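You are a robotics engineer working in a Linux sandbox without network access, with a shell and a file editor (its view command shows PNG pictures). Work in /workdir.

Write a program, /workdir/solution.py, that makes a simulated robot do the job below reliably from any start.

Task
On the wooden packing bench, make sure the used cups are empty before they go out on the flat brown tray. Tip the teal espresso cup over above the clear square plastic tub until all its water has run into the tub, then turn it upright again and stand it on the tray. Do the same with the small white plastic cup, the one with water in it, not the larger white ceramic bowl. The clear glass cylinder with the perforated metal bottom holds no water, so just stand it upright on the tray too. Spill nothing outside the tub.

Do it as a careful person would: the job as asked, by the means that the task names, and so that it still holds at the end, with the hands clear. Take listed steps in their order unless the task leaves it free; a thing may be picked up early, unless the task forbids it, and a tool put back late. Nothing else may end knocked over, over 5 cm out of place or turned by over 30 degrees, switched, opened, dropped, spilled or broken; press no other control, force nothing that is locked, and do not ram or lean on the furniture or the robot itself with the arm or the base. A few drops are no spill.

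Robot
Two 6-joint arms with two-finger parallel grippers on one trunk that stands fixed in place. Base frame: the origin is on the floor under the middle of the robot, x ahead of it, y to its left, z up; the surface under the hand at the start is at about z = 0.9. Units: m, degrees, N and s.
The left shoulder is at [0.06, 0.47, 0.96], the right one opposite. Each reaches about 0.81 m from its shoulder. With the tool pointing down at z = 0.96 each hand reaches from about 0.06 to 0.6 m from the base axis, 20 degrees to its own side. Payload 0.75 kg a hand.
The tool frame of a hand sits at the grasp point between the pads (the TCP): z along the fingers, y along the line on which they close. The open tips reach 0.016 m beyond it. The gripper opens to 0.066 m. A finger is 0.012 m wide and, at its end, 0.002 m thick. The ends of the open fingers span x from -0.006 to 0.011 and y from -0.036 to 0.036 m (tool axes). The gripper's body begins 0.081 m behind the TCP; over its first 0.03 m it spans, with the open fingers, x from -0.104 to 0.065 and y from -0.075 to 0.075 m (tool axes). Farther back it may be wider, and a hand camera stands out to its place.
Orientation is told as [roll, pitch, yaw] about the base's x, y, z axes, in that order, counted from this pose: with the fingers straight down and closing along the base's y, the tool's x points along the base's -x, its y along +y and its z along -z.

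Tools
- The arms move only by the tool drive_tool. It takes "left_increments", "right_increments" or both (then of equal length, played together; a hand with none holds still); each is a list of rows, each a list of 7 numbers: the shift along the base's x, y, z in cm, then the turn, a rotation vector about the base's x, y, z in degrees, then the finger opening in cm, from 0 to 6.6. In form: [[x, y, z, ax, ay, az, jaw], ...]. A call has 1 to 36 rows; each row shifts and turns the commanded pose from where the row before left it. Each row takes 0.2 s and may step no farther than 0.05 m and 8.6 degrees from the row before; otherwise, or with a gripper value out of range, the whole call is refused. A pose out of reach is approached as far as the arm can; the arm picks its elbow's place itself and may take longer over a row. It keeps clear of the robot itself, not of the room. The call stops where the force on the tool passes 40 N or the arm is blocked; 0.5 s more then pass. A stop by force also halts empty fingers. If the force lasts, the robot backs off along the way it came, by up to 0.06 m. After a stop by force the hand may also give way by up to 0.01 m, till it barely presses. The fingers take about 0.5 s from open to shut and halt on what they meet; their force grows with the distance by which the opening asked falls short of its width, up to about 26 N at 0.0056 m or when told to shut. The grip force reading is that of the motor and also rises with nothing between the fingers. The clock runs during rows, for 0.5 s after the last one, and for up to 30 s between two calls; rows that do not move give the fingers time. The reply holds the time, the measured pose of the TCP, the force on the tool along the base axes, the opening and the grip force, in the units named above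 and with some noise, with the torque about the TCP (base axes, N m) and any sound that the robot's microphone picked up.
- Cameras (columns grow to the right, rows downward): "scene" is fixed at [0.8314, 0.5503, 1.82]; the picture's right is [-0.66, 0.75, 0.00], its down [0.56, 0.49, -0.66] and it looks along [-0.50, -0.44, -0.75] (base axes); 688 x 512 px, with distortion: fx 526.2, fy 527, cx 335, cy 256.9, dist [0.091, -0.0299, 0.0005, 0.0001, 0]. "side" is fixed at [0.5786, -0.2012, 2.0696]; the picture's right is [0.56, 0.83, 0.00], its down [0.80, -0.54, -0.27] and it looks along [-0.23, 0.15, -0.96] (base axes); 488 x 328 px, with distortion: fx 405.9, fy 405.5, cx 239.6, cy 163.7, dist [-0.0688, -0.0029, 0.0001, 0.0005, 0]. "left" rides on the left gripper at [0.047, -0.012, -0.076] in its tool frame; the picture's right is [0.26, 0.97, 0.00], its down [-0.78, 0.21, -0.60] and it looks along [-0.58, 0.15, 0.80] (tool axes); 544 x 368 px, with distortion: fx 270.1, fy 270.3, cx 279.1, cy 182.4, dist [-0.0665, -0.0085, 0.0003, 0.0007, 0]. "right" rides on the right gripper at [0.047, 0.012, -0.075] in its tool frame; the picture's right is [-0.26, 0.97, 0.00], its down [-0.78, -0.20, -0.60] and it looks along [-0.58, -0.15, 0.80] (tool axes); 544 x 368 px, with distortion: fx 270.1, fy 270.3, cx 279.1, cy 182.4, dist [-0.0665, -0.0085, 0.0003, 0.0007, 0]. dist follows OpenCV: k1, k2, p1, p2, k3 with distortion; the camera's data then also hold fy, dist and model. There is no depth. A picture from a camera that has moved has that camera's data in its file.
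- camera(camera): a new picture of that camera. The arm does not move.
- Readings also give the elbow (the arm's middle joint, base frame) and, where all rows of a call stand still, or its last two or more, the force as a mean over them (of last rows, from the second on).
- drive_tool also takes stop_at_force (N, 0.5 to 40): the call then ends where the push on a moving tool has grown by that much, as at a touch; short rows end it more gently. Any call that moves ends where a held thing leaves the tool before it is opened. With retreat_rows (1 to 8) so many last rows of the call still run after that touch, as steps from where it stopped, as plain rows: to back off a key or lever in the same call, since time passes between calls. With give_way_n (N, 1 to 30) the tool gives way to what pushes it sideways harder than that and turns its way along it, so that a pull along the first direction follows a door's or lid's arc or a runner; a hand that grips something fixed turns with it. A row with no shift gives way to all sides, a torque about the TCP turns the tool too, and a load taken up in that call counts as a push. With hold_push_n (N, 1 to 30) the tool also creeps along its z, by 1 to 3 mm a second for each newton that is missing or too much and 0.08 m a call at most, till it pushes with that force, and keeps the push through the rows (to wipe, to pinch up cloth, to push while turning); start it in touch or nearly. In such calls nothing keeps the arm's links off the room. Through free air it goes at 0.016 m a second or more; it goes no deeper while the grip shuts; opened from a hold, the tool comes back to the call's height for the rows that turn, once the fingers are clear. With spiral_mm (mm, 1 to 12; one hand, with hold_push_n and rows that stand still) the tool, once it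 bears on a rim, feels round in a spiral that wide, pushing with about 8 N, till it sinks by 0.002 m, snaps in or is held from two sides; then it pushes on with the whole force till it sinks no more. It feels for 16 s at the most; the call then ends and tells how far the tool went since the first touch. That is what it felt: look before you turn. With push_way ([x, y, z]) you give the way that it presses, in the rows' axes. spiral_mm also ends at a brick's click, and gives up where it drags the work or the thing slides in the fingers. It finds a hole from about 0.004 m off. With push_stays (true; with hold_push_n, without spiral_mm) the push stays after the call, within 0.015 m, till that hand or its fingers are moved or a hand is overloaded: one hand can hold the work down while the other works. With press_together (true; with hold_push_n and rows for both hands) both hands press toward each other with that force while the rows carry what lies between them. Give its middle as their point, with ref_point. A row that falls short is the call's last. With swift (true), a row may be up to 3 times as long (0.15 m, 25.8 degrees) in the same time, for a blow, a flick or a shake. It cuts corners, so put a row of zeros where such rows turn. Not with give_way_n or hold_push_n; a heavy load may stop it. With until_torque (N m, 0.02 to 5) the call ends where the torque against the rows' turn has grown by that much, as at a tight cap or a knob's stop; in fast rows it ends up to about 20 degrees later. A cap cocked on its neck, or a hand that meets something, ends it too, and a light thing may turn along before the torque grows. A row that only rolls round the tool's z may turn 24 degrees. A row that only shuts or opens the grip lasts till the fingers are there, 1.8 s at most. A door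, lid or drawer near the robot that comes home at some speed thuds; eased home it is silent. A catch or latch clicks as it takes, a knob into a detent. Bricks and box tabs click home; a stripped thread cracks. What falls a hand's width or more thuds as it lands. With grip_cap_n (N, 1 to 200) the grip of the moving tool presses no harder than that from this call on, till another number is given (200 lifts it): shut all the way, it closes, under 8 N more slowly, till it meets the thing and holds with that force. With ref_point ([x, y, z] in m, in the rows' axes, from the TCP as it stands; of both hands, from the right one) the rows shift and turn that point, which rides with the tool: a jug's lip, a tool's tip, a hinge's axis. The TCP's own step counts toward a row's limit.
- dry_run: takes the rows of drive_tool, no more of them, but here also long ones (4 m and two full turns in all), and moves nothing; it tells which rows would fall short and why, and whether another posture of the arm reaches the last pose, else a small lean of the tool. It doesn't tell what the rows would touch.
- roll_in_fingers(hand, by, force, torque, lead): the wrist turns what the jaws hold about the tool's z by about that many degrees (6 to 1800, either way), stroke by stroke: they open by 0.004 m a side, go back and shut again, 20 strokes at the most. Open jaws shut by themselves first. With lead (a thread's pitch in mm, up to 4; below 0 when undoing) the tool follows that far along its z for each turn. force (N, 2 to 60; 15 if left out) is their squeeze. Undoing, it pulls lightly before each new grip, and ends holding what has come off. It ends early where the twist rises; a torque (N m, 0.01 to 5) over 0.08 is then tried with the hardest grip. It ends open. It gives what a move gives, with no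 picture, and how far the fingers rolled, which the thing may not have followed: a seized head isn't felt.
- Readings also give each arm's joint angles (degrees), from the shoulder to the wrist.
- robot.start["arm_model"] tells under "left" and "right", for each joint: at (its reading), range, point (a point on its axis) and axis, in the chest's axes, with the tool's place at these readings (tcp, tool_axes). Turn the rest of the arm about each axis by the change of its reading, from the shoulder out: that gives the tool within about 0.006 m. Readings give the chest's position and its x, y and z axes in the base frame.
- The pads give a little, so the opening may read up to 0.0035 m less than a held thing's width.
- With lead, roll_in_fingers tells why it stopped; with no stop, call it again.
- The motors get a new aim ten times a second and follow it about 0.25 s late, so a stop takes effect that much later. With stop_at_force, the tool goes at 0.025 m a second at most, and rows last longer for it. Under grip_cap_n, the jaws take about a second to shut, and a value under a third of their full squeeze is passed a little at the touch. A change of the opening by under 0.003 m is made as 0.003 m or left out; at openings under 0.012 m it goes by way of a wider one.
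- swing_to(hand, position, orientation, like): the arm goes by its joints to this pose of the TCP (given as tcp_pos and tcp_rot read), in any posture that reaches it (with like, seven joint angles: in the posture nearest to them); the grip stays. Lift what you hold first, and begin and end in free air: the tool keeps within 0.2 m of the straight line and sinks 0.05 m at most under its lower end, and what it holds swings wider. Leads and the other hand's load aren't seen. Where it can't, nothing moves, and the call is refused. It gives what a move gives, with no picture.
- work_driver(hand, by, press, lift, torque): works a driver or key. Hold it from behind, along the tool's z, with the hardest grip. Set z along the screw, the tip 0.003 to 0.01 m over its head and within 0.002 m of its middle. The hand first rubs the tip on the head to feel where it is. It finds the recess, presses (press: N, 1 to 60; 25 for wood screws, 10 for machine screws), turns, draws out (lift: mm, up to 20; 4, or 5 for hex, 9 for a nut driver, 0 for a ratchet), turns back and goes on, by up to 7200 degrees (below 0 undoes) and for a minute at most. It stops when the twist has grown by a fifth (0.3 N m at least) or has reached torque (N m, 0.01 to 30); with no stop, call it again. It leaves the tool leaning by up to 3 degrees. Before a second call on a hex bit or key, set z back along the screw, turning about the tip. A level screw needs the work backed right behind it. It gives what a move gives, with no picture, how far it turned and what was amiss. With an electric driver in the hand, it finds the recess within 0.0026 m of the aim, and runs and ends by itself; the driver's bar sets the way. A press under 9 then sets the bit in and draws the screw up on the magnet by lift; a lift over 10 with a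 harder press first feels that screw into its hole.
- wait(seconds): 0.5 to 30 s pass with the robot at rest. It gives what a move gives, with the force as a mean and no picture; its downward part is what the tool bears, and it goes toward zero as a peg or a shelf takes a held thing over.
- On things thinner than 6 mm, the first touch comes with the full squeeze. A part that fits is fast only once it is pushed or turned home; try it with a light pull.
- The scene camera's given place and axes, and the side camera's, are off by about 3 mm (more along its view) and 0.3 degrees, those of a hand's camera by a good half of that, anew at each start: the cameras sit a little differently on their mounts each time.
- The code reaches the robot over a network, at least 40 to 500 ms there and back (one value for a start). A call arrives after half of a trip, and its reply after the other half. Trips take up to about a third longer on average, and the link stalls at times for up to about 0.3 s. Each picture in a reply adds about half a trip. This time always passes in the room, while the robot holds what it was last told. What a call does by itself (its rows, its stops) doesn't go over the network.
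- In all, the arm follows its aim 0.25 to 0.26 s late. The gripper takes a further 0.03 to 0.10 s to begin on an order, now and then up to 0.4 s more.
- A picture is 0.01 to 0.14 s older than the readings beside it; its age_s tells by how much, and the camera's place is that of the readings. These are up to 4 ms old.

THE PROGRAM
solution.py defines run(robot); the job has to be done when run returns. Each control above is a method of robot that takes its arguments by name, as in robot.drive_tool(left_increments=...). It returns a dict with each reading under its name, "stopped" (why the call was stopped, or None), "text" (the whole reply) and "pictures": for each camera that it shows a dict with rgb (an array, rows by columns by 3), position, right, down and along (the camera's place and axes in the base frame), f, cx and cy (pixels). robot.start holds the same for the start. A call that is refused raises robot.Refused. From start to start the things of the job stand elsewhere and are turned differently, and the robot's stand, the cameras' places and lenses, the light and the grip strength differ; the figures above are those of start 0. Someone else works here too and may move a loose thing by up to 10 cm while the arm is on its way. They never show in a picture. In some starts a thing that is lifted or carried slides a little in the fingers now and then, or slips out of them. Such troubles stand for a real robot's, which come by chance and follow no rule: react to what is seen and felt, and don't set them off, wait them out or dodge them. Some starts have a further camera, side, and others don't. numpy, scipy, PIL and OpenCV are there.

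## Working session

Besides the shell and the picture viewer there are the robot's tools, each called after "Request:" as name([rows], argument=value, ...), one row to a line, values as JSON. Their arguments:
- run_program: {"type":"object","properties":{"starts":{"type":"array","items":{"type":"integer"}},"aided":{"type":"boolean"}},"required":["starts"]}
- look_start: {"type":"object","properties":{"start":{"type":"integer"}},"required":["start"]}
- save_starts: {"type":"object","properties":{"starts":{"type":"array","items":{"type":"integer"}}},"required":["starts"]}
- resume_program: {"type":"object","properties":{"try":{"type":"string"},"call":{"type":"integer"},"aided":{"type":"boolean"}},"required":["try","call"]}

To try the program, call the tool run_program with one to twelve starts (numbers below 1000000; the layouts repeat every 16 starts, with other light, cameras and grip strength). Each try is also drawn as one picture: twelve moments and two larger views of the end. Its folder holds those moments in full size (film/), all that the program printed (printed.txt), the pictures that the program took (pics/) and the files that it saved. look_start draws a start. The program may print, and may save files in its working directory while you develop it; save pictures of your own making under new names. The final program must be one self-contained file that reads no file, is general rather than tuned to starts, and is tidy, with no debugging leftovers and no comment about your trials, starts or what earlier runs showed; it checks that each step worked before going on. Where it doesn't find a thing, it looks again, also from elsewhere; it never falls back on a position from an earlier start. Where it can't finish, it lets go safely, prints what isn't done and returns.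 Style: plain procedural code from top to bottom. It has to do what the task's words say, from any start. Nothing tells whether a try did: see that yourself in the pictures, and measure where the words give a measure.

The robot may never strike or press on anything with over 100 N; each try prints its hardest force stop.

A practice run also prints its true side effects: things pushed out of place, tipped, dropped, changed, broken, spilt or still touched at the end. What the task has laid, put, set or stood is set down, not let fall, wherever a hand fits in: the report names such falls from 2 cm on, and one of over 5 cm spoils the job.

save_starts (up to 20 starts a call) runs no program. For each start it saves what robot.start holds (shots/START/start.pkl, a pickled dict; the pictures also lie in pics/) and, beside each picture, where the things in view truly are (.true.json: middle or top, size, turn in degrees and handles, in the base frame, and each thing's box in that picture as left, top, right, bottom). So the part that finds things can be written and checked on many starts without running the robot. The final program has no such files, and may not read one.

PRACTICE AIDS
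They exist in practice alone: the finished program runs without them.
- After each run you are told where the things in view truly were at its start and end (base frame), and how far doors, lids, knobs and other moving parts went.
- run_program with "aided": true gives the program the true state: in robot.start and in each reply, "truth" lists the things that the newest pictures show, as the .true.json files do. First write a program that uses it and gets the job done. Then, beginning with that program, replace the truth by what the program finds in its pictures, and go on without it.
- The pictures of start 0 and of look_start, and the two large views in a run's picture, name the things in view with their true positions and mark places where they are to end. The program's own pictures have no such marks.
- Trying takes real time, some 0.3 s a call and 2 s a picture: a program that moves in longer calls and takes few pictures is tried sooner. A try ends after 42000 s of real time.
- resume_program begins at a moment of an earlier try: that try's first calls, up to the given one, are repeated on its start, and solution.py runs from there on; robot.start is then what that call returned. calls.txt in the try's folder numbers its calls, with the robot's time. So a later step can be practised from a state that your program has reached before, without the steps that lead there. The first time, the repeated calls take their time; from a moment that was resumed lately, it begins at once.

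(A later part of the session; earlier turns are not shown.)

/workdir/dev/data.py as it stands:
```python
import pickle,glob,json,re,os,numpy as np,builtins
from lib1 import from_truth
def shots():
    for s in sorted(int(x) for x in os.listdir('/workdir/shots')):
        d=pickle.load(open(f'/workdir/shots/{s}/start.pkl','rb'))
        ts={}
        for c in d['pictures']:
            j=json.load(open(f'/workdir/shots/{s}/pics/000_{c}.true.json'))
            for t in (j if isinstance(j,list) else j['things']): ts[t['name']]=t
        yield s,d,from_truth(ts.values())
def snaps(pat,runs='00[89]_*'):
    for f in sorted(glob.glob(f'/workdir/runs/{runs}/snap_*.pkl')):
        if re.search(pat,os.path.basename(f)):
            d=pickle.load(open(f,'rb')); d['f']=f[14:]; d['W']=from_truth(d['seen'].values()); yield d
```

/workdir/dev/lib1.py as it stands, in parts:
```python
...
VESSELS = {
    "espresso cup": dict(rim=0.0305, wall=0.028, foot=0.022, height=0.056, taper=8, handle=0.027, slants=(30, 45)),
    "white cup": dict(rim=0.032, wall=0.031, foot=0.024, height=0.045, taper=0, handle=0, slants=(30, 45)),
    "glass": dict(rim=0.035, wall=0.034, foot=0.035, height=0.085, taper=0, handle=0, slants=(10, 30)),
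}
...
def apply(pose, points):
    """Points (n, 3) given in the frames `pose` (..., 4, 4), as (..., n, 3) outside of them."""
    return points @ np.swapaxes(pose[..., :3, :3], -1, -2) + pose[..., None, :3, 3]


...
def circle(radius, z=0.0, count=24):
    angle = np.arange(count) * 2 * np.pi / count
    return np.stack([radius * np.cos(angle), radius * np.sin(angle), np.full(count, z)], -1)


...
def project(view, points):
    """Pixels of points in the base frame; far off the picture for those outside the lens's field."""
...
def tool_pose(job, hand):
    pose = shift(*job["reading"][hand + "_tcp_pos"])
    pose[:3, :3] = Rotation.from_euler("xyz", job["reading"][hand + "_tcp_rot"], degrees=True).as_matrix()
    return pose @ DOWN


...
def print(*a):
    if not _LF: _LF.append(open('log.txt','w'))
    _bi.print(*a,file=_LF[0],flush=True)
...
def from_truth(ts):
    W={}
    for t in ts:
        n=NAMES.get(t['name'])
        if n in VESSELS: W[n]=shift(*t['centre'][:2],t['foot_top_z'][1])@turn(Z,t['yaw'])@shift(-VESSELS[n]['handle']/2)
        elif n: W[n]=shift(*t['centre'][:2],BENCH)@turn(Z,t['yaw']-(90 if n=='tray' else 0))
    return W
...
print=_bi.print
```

```bash
cd /workdir && ls -la --time-style=+%H:%M runs/013_*/log.txt && sed -n 1,26p runs/013_start0/log.txt | cut -c1-260
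```

```text
-rw-r--r-- 1 agent agent 9614 04:46 runs/013_start0/log.txt
-rw-r--r-- 1 agent agent 7424 05:26 runs/013_start1/log.txt
-rw-r--r-- 1 agent agent 7318 05:26 runs/013_start10/log.txt
-rw-r--r-- 1 agent agent 7372 05:32 runs/013_start12/log.txt
-rw-r--r-- 1 agent agent 7773 05:27 runs/013_start18/log.txt
-rw-r--r-- 1 agent agent 8653 05:15 runs/013_start23/log.txt
-rw-r--r-- 1 agent agent 7416 05:22 runs/013_start3/log.txt
-rw-r--r-- 1 agent agent 7307 05:16 runs/013_start9/log.txt
1  rows12 t 3.1 right [0.2849, -0.201, 1.0044] [-12.3, -44.8, -52.6] F [-5.5, -14.5, -3.1] gap 0.066 0.0 [66.6, 18.6, 0.0, 87.4, -31.5, 108.1, 123.6]  
5 espfar rows6 t 5.4 right [0.2952, -0.2255, 0.9749] [-14.2, -45.9, -51.0] F [5.4, 15.8, 1.7] gap 0.0341 0.3 [64.2, 18.1, 0.0, 94.9, -32.5, 102.3, 124.4]  
      truth espresso cup [0.282, -0.256, 0.928] 97.0 0 [0.9, 0.956]
9 espnear rows6 t 7.6 right [0.3025, -0.2446, 0.9761] [-10.1, -45.4, -52.1] F [-4.2, -10.3, -3.0] gap 0.0341 0.1 [62.7, 13.6, 0.0, 100.7, -34.5, 97.4, 124.5] stopped in row 6 (right hand): the force on the tool passed its limit at 45 N (the readings are from a
      truth espresso cup [0.291, -0.275, 0.928] 97.0 0 [0.9, 0.956]
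10 espnear rows7 t 9.6 right [0.3035, -0.2411, 1.0451] [-12.4, -46.0, -50.7] F [2.2, 0.7, -8.1] gap 0.0341 0.0 [62.7, 11.2, 0.0, 90.7, -36.2, 109.0, 116.3]  
11 espnear rows2 t 10.7 right [0.286, -0.2017, 1.0081] [-11.3, -44.7, -53.7] F [-5.8, -13.7, -1.0] gap 0.066 0.0 [66.4, 18.2, 0.0, 87.1, -31.6, 108.3, 123.8]  
15 espfar rows7 t 13.1 right [0.3033, -0.2438, 0.9748] [-13.1, -44.9, -51.8] F [5.5, 15.8, -0.1] gap 0.0341 0.2 [61.8, 15.2, 0.0, 98.6, -33.1, 99.3, 123.5]  
19 espnear rows6 t 15.2 right [0.3128, -0.2626, 0.9762] [-8.6, -44.6, -52.4] F [-3.7, -7.9, -1.1] gap 0.0338 0.1 [60.2, 10.8, 0.0, 104.2, -35.7, 94.0, 123.1] stopped in row 6 (right hand): the force on the tool passed its limit at 43 N (the readings are from a
      truth espresso cup [0.302, -0.294, 0.928] 99.0 0 [0.9, 0.956]
20 espnear rows7 t 17.2 right [0.3139, -0.2599, 1.0466] [-11.0, -45.1, -50.8] F [1.3, 1.7, -8.2] gap 0.0341 0.1 [60.2, 8.0, 0.0, 94.2, -37.1, 105.7, 114.4]  
21 espnear rows2 t 18.8 right [0.2938, -0.2225, 1.0077] [-11.5, -44.6, -52.7] F [-5.2, -12.9, -2.1] gap 0.066 0.1 [64.4, 15.0, 0.0, 91.9, -32.7, 105.4, 122.2]  
25 espfar rows7 t 21.2 right [0.3158, -0.2641, 0.9754] [-13.3, -44.7, -49.8] F [6.2, 14.5, 0.1] gap 0.0341 0.1 [59.2, 12.6, 0.0, 102.3, -35.1, 96.2, 120.5]  
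29 espnear rows6 t 23.3 right [0.325, -0.2804, 0.9762] [-8.9, -44.7, -50.5] F [-2.1, -7.7, -0.4] gap 0.0341 0.0 [57.7, 8.8, 0.0, 107.1, -37.8, 91.2, 120.3] stopped in row 6 (right hand): the force on the tool passed its limit at 42 N (the readings are from aft
      truth espresso cup [0.313, -0.311, 0.928] 100.0 1 [0.899, 0.958]
30 espnear rows7 t 25.3 right [0.3264, -0.2753, 1.0452] [-10.8, -44.7, -49.4] F [1.9, 1.5, -9.2] gap 0.0341 0.1 [57.7, 6.1, 0.0, 96.9, -38.3, 102.5, 111.6]  
31 espnear rows2 t 26.4 right [0.3021, -0.2407, 1.0076] [-11.3, -44.2, -50.9] F [-6.0, -12.1, -0.5] gap 0.066 0.1 [62.6, 11.9, 0.0, 96.2, -34.1, 102.2, 120.0]  
35 espfar rows7 t 28.8 right [0.3255, -0.2787, 0.9747] [-12.9, -44.4, -48.8] F [7.1, 13.8, -1.0] gap 0.0341 0.9 [57.0, 10.8, 0.0, 104.8, -36.5, 93.5, 118.6]  
39 espnear rows6 t 31.0 right [0.3359, -0.296, 0.9758] [-8.8, -44.6, -50.0] F [-4.9, -6.6, -0.7] gap 0.0341 0.0 [55.0, 7.4, 0.0, 109.0, -39.1, 88.9, 118.5] stopped in row 6 (right hand): the force on the tool passed its limit at 44 N (the readings are from aft
      truth espresso cup [0.324, -0.33, 0.928] 98.0 0 [0.9, 0.956]
40 espnear rows7 t 33.0 right [0.3376, -0.2925, 1.0444] [-11.1, -44.8, -48.8] F [2.1, 0.8, -8.2] gap 0.0341 0.2 [54.9, 4.5, 0.0, 99.1, -39.5, 100.1, 109.5]  
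41 espnear rows2 t 34.0 right [0.3084, -0.2568, 1.0116] [-10.1, -44.3, -44.5] F [1.3, 0.3, 5.3] gap 0.066 0.1 [62.4, 6.7, 0.0, 102.5, -37.7, 96.6, 115.3]  
45 espfar rows7 t 36.4 right [0.3338, -0.2981, 0.9755] [-12.7, -44.4, -43.2] F [6.3, 14.7, -0.2] gap 0.0341 0.2 [55.5, 6.6, 0.0, 110.5, -39.9, 88.1, 114.4]  
49 espnear rows6 t 38.6 right [0.3478, -0.3147, 0.976] [-9.0, -45.7, -43.6] F [-1.0, -5.5, 0.2] gap 0.0341 0.2 [53.0, 3.9, 0.0, 114.2, -43.5, 83.3, 114.2] stopped in row 6 (right hand): the force on the tool passed its limit at 45 N (the readings are from afte
      truth espresso cup [0.34, -0.347, 0.928] 99.0 1 [0.9, 0.957]
50 espnear rows7 t 40.6 right [0.349, -0.3115, 1.0464] [-10.8, -45.4, -42.7] F [3.8, 1.1, -7.6] gap 0.0341 0.1 [53.0, 0.3, 0.0, 104.3, -42.7, 94.2, 104.3]  
```

```bash
cd /workdir && grep -n "" runs/013_start23/log.txt | sed -n '24,62p' | cut -c1-230
```

```text
24:      truth espresso cup [0.477, 0.092, 0.932] -18.0 0 [0.904, 0.96]
25:42 espleft rows13 t 43.1 right [0.4278, -0.2647, 0.9927] [0.3, -45.1, 60.3] F [-12.3, -1.1, -2.1] gap 0.0656 0.1 [15.4, -3.9, 0.0, 119.5, 50.0, 41.1, -77.2]  
26:46 whifar rows6 t 45.3 right [0.4412, -0.2405, 0.9676] [0.9, -45.0, 60.2] F [-12.0, -6.6, -0.2] gap 0.0335 0.0 [18.6, 2.1, 0.0, 117.7, 53.4, 36.8, -79.6]  
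27:50 whinear rows6 t 47.4 right [0.4544, -0.2164, 0.938] [1.2, -45.0, 59.9] F [-11.9, -5.8, 1.6] gap 0.0335 0.1 [21.6, 8.6, 0.0, 115.6, 58.1, 32.2, -83.1]  
28:      truth white cup [0.506, -0.227, 0.923] 63.0 0 [0.9, 0.945]
29:54 whiat rows7 t 49.8 right [0.4576, -0.2144, 1.0012] [2.4, -43.5, 58.8] F [0.8, 1.0, -10.9] gap 0.0335 0.1 [21.9, 3.9, 0.0, 107.4, 42.6, 41.2, -63.9]  
30:55 whiat rows2 t 50.8 right [0.451, -0.2611, 0.9812] [1.9, -44.2, 59.3] F [16.3, 5.6, -1.6] gap 0.0656 0.0 [14.8, 1.7, 0.0, 114.8, 49.8, 42.0, -77.3]  
31:59 whifar rows6 t 53.0 right [0.46, -0.2386, 0.9669] [1.2, -45.1, 59.7] F [-12.8, -6.8, 0.4] gap 0.0335 0.1 [17.9, 5.3, 0.0, 113.7, 52.8, 37.7, -78.9]  
32:63 whinear rows6 t 55.1 right [0.475, -0.2126, 0.9389] [0.9, -44.9, 59.9] F [-13.2, -6.0, 2.9] gap 0.0335 0.0 [21.1, 11.7, 0.0, 110.8, 55.8, 33.3, -80.9]  
33:      truth white cup [0.526, -0.224, 0.923] 59.0 0 [0.9, 0.945]
34:67 whiat rows7 t 57.4 right [0.4774, -0.2119, 0.9983] [2.3, -43.4, 58.9] F [1.2, 0.0, -10.4] gap 0.0335 0.1 [21.1, 7.5, 0.0, 103.2, 42.3, 42.1, -63.9]  
35:68 whiat rows2 t 58.5 right [0.4696, -0.2577, 0.9821] [1.8, -44.0, 59.3] F [16.1, 5.2, -1.3] gap 0.0656 0.0 [14.6, 4.8, 0.0, 110.5, 48.6, 42.8, -75.8]  
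36:72 whifar rows6 t 60.7 right [0.4809, -0.2346, 0.9655] [0.9, -45.0, 60.0] F [-13.6, -6.3, 0.8] gap 0.0335 0.1 [17.5, 8.9, 0.0, 109.0, 51.7, 38.5, -78.0]  
37:76 whinear rows6 t 62.8 right [0.4965, -0.2096, 0.9396] [0.7, -45.4, 60.3] F [-9.5, -4.3, 2.0] gap 0.0335 0.0 [20.3, 15.0, 0.0, 106.0, 55.0, 34.7, -80.4]  
38:      truth white cup [0.562, -0.202, 0.923] 22.0 2 [0.899, 0.947]
39:      truth white cup [0.565, -0.202, 0.923] 4.0 1 [0.9, 0.946]
40:      truth white cup [0.564, -0.201, 0.923] -5.0 0 [0.9, 0.945]
41:80 whiat rows7 t 65.1 right [0.4999, -0.209, 0.9984] [2.4, -43.5, 58.9] F [0.3, -0.1, -9.7] gap 0.0335 0.0 [20.3, 11.4, 0.0, 97.9, 41.9, 43.8, -63.6]  
42:81 whiat rows2 t 66.2 right [0.5064, -0.2362, 0.9869] [1.2, -44.6, 60.1] F [9.5, 2.2, 3.8] gap 0.0656 0.1 [16.2, 11.5, 0.0, 100.7, 46.6, 43.6, -72.3]  
43:85 whifar rows6 t 68.3 right [0.5187, -0.2121, 0.9648] [1.0, -44.6, 60.2] F [-13.1, -5.8, 1.1] gap 0.0335 0.0 [19.0, 16.3, 0.0, 98.2, 47.6, 40.0, -72.2]  
44:89 whinear rows6 t 70.5 right [0.5326, -0.189, 0.9364] [1.3, -44.6, 59.7] F [-15.0, -7.1, 2.2] gap 0.0335 0.1 [21.3, 22.2, 0.0, 94.9, 49.2, 36.8, -72.8]  
45:      truth white cup [0.585, -0.195, 0.923] -16.0 0 [0.9, 0.945]
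46:93 whiat rows7 t 72.8 right [0.5373, -0.1867, 0.9947] [2.8, -42.9, 58.5] F [-0.5, -0.1, -10.2] gap 0.0335 0.0 [21.4, 19.6, 0.0, 86.2, 38.5, 46.2, -58.6]  
47:94 whiat rows2 t 73.9 right [0.5288, -0.2296, 0.978] [2.3, -43.5, 59.2] F [20.0, 6.4, -0.9] gap 0.0656 0.0 [16.3, 16.5, 0.0, 94.5, 44.5, 45.3, -69.5]  
48:98 whifar rows6 t 76.0 right [0.5416, -0.2052, 0.9659] [1.0, -44.7, 60.1] F [-16.5, -6.7, 1.0] gap 0.0335 0.1 [18.8, 20.3, 0.0, 91.7, 45.6, 41.8, -69.6]  
49:102 whinear rows6 t 78.2 right [0.5548, -0.1805, 0.9366] [1.1, -44.5, 60.0] F [-17.2, -7.3, 1.7] gap 0.0335 0.1 [21.2, 26.2, 0.0, 88.1, 46.6, 38.6, -69.7]  
50:      truth white cup [0.607, -0.19, 0.923] -24.0 0 [0.9, 0.945]
51:106 whiat rows7 t 80.5 right [0.5603, -0.1789, 0.9912] [3.0, -42.8, 58.4] F [0.6, -1.1, -9.0] gap 0.0335 0.0 [21.2, 24.4, 0.0, 79.2, 37.3, 48.1, -56.8]  
52:107 whiat rows12 t 83.5 right [0.3046, -0.4658, 1.1505] [0.4, 1.5, 0.5] F [0.4, 1.1, -8.5] gap 0.0335 0.0 [0.7, -18.2, 0.0, 91.5, 0.4, 108.3, 0.2]  
53:108 whiat rows6 t 85.3 left [0.3846, 0.4291, 1.0656] [0.1, -10.4, -3.9] F [0.2, 1.4, 6.0] gap 0.0659 0.0 [7.6, -12.8, 0.0, 103.5, -0.8, 79.0, 3.7]  
54:112 glafar rows6 t 87.5 left [0.3975, 0.4266, 1.025] [0.1, -10.2, -4.0] F [0.4, -0.5, 7.2] gap 0.034 0.0 [7.8, -9.7, 0.0, 108.1, -0.8, 71.4, 3.9]  
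55:      truth glass [0.488, 0.45, 0.942] -153.0 0 [0.9, 0.985]
56:116 glanear rows5 t 89.4 left [0.3977, 0.4269, 1.0572] [0.2, -9.4, -3.9] F [-6.7, 0.2, -8.0] gap 0.034 0.1 [7.7, -9.7, 0.0, 101.8, -0.8, 78.5, 3.9]  
57:117 glanear rows2 t 90.5 left [0.4635, 0.4182, 1.0577] [0.1, -9.8, -3.8] F [-13.5, 1.0, -7.4] gap 0.0659 0.1 [7.7, 2.6, 0.0, 87.9, -0.8, 79.8, 4.0]  
58:121 glafar rows6 t 92.6 left [0.4776, 0.4167, 1.0242] [0.0, -10.6, -3.8] F [1.1, -1.5, 6.2] gap 0.034 0.1 [7.6, 5.2, 0.0, 91.1, -0.8, 73.2, 3.9]  
59:125 glanear rows6 t 94.8 left [0.4835, 0.4159, 0.9848] [0.1, -10.1, -3.9] F [0.6, -0.7, 6.3] gap 0.034 0.2 [7.6, 7.8, 0.0, 95.3, -0.8, 66.9, 3.9]  
60:129 glaat rows1 t 96.1 left [0.484, 0.4163, 0.9838] [0.2, -10.3, -3.9] F [2.9, 0.5, 10.1] gap 0.0022 33.4 [7.6, 7.8, 0.0, 95.4, -0.9, 66.6, 3.9]  
61:      truth glass [0.485, 0.448, 0.943] -149.0 1 [0.9, 0.987]
62:130 glaat rows11 t 98.9 left [0.364, 0.281, 1.0102] [0.0, -8.3, -26.3] F [13.3, -8.2, 1.7] gap 0.0022 32.7 [32.3, -4.7, 0.0, 105.5, -0.9, 71.0, 6.2]  
```

```bash
cd /workdir/dev && cat > pr.py <<'E'
# true cup pose in the pour against the tub, per run
from data import *
from lib1 import *
import sys
runs=sys.argv[1]; cur=None
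for d in snaps('_right_(tublow|espmid|espend|whimid|whiend)',runs):
    n=d['extra']['name']; hold=d['extra']['hold']; T=tool_pose({'reading':d['r']},'right'); C=T@np.linalg.inv(hold)
    t=d['seen'][n]; v=VESSELS[n]; off=np.array(t['centre'])-d['W']['tub'][:3,3]
    pts=apply(C,circle(v['rim'],0,72)); lip=pts[pts[:,2].argmin()]
    hd=np.linalg.inv(hold)
    mid=apply(C,np.array([[v['handle']/2,0,-v['height']/2]]))[0]; e=(np.array(t['centre'])-mid)
    key=(d['f'].split('/')[0],n)
    if key!=cur: print('\n',key[0],n[:3],end=' '); cur=key
    print(f"| t{np.degrees(np.arccos(C[2,2])):.0f}/{t['tilt']} lip {((lip+e-d['W']['tub'][:3,3])*1000).round().astype(int)} e{(e*1000).round().astype(int)}",end='')
E
python3 pr.py '013*'; echo; cat t4.py; ls ../runs/013_start1/film
```

```text
 013_start0 whi | t43/42 lip [-25  23  47] e[ 5  1 -6]| t76/75 lip [-22  10  78] e[ 6 -3 -7]| t107/106 lip [ 0  0 88] e[ 7 -6 -5]
 013_start1 esp | t43/42 lip [-28  25  59] e[ 0 -3 -1]| t75/73 lip [-33  14  74] e[ 3 -4  2]| t107/105 lip [-17   4  96] e[ 2 -2  3]
 013_start1 whi | t42/38 lip [-27  29  60] e[0 4 5]| t74/70 lip [-27  22  69] e[-2  5  3]| t107/103 lip [-10  12 110] e[-1  7  0]
 013_start10 esp | t43/41 lip [-20  42  70] e[2 4 1]| t75/72 lip [-22  33  61] e[5 8 3]| t107/103 lip [ -9  20 106] e[ 3 12  3]
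 013_start10 whi | t43/39 lip [  8 -35  61] e[ 3  0 -5]| t75/71 lip [  0 -25  62] e[-4  4 -9]| t107/104 lip [-1 -2 85] e[-8  9 -8]
 013_start12 esp | t42/34 lip [ 18 -41  58] e[ 4 -2 -5]| t75/66 lip [ 22 -31  66] e[ 3  1 -8]| t106/98 lip [22 -4 85] e[ 0  5 -8]
 013_start12 whi | t43/44 lip [ 25 -25  76] e[ 2  4 -3]| t75/76 lip [ 16 -19  57] e[ 1  5 -4]| t107/108 lip [ 7 -3 88] e[ 0  6 -2]
 013_start18 esp | t43/43 lip [-29  26  67] e[-2 -5 -6]| t75/75 lip [-30   9  41] e[ -1 -12  -9]| t107/106 lip [-19 -16  95] e[  1 -19  -8]
 013_start18 whi | t41/37 lip [-37  10  63] e[-1  3 -1]| t74/69 lip [-29  -4  60] e[ 1 -6 -7]| t107/103 lip [ -7 -13  96] e[  6 -14  -7]
 013_start23 esp | t43/35 lip [-44   9  72] e[-4  2 -3]| t74/66 lip [-41  -2  59] e[-4  3 -4]| t106/98 lip [-22  -2 102] e[-4  7 -2]
 013_start3 esp | t43/32 lip [ 23 -52  65] e[  4 -13   5]| t75/63 lip [ 13 -47  71] e[  4 -13  -2]| t107/95 lip [ 10 -23  85] e[  2 -10  -8]
 013_start3 whi | t43/33 lip [ 22 -37  76] e[ 7 -4  4]| t75/65 lip [ 19 -30  63] e[ 8 -5  1]| t107/97 lip [ 15 -13  90] e[ 7 -4 -4]
 013_start9 esp | t43/41 lip [-29  43  63] e[-2  8 -4]| t75/72 lip [-27  36  58] e[-3 10 -5]| t107/103 lip [-12  21  92] e[-1  9 -7]
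 013_start9 whi | t43/40 lip [ 20 -25  75] e[3 7 0]| t75/71 lip [ 11 -26  59] e[ 2  3 -4]| t107/102 lip [ 6 -3 83] e[ 1  6 -6]
import cv2,numpy as np,glob,sys
fs=sorted(glob.glob(sys.argv[1]+'/film/*.png'))
ims=[cv2.imread(f) for f in fs]; print(ims[0].shape)
ref=cv2.GaussianBlur(ims[0].astype(np.float32),(0,0),.7)
t=[]
for f,i in zip(fs,ims):
    d=cv2.GaussianBlur(i.astype(np.float32),(0,0),.7)-ref
    d=d-cv2.GaussianBlur(d,(0,0),6)
    v=np.clip(128+d*8,0,255).astype(np.uint8)[220:420,50:300]
    v=cv2.resize(v,None,fx=2,fy=2); cv2.putText(v,f.split('/')[-1],(4,16),0,.6,(0,0,255),2); t.append(v)
cv2.imwrite('m1.png',np.vstack([np.hstack(t[i:i+4]) for i in (0,4,8)]))
00_0s.png
01_10s.png
02_26s.png
03_33s.png
04_49s.png
05_61s.png
06_71s.png
07_83s.png
08_99s.png
09_106s.png
10_124s.png
11_130s.png
```

```bash
cd /workdir/dev && cat > sp.py <<'E'
# start vs end pictures round the tub
from data import *
from lib1 import *
import sys
rows=[]
for run in sys.argv[2:]:
    R=glob.glob(f'/workdir/runs/{sys.argv[1]}_start{run}')[0]; r=[]
    for cam in('scene','side'):
        d=pickle.load(open(glob.glob(f'{R}/snap_*_{cam}_final.pkl')[0],'rb')); W=from_truth(d['seen'].values())
        a=cv2.imread(glob.glob(f'{R}/pics/000_{cam}.png')[0]); b=d['pic']['rgb'][...,::-1]
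        u,v=[int(x) for x in project(d['pic'],W['tub'][:3,3]+[0,0,.03])]; h=110 if cam=='scene' else 90
        for im in (b,cv2.absdiff(cv2.GaussianBlur(a,(0,0),.6),cv2.GaussianBlur(np.ascontiguousarray(b),(0,0),.6)).clip(0,50)*5):
            r.append(cv2.resize(cv2.getRectSubPix(np.ascontiguousarray(im),(2*h,2*h),(u,v)),(400,400),interpolation=cv2.INTER_CUBIC))
    r=np.hstack(r); cv2.putText(r,run,(4,20),0,.7,(0,255,0),2); rows.append(r)
cv2.imwrite('m1.png',np.vstack(rows))
E
python3 sp.py 013 1 3 18 12
```

```text
(no output)
```

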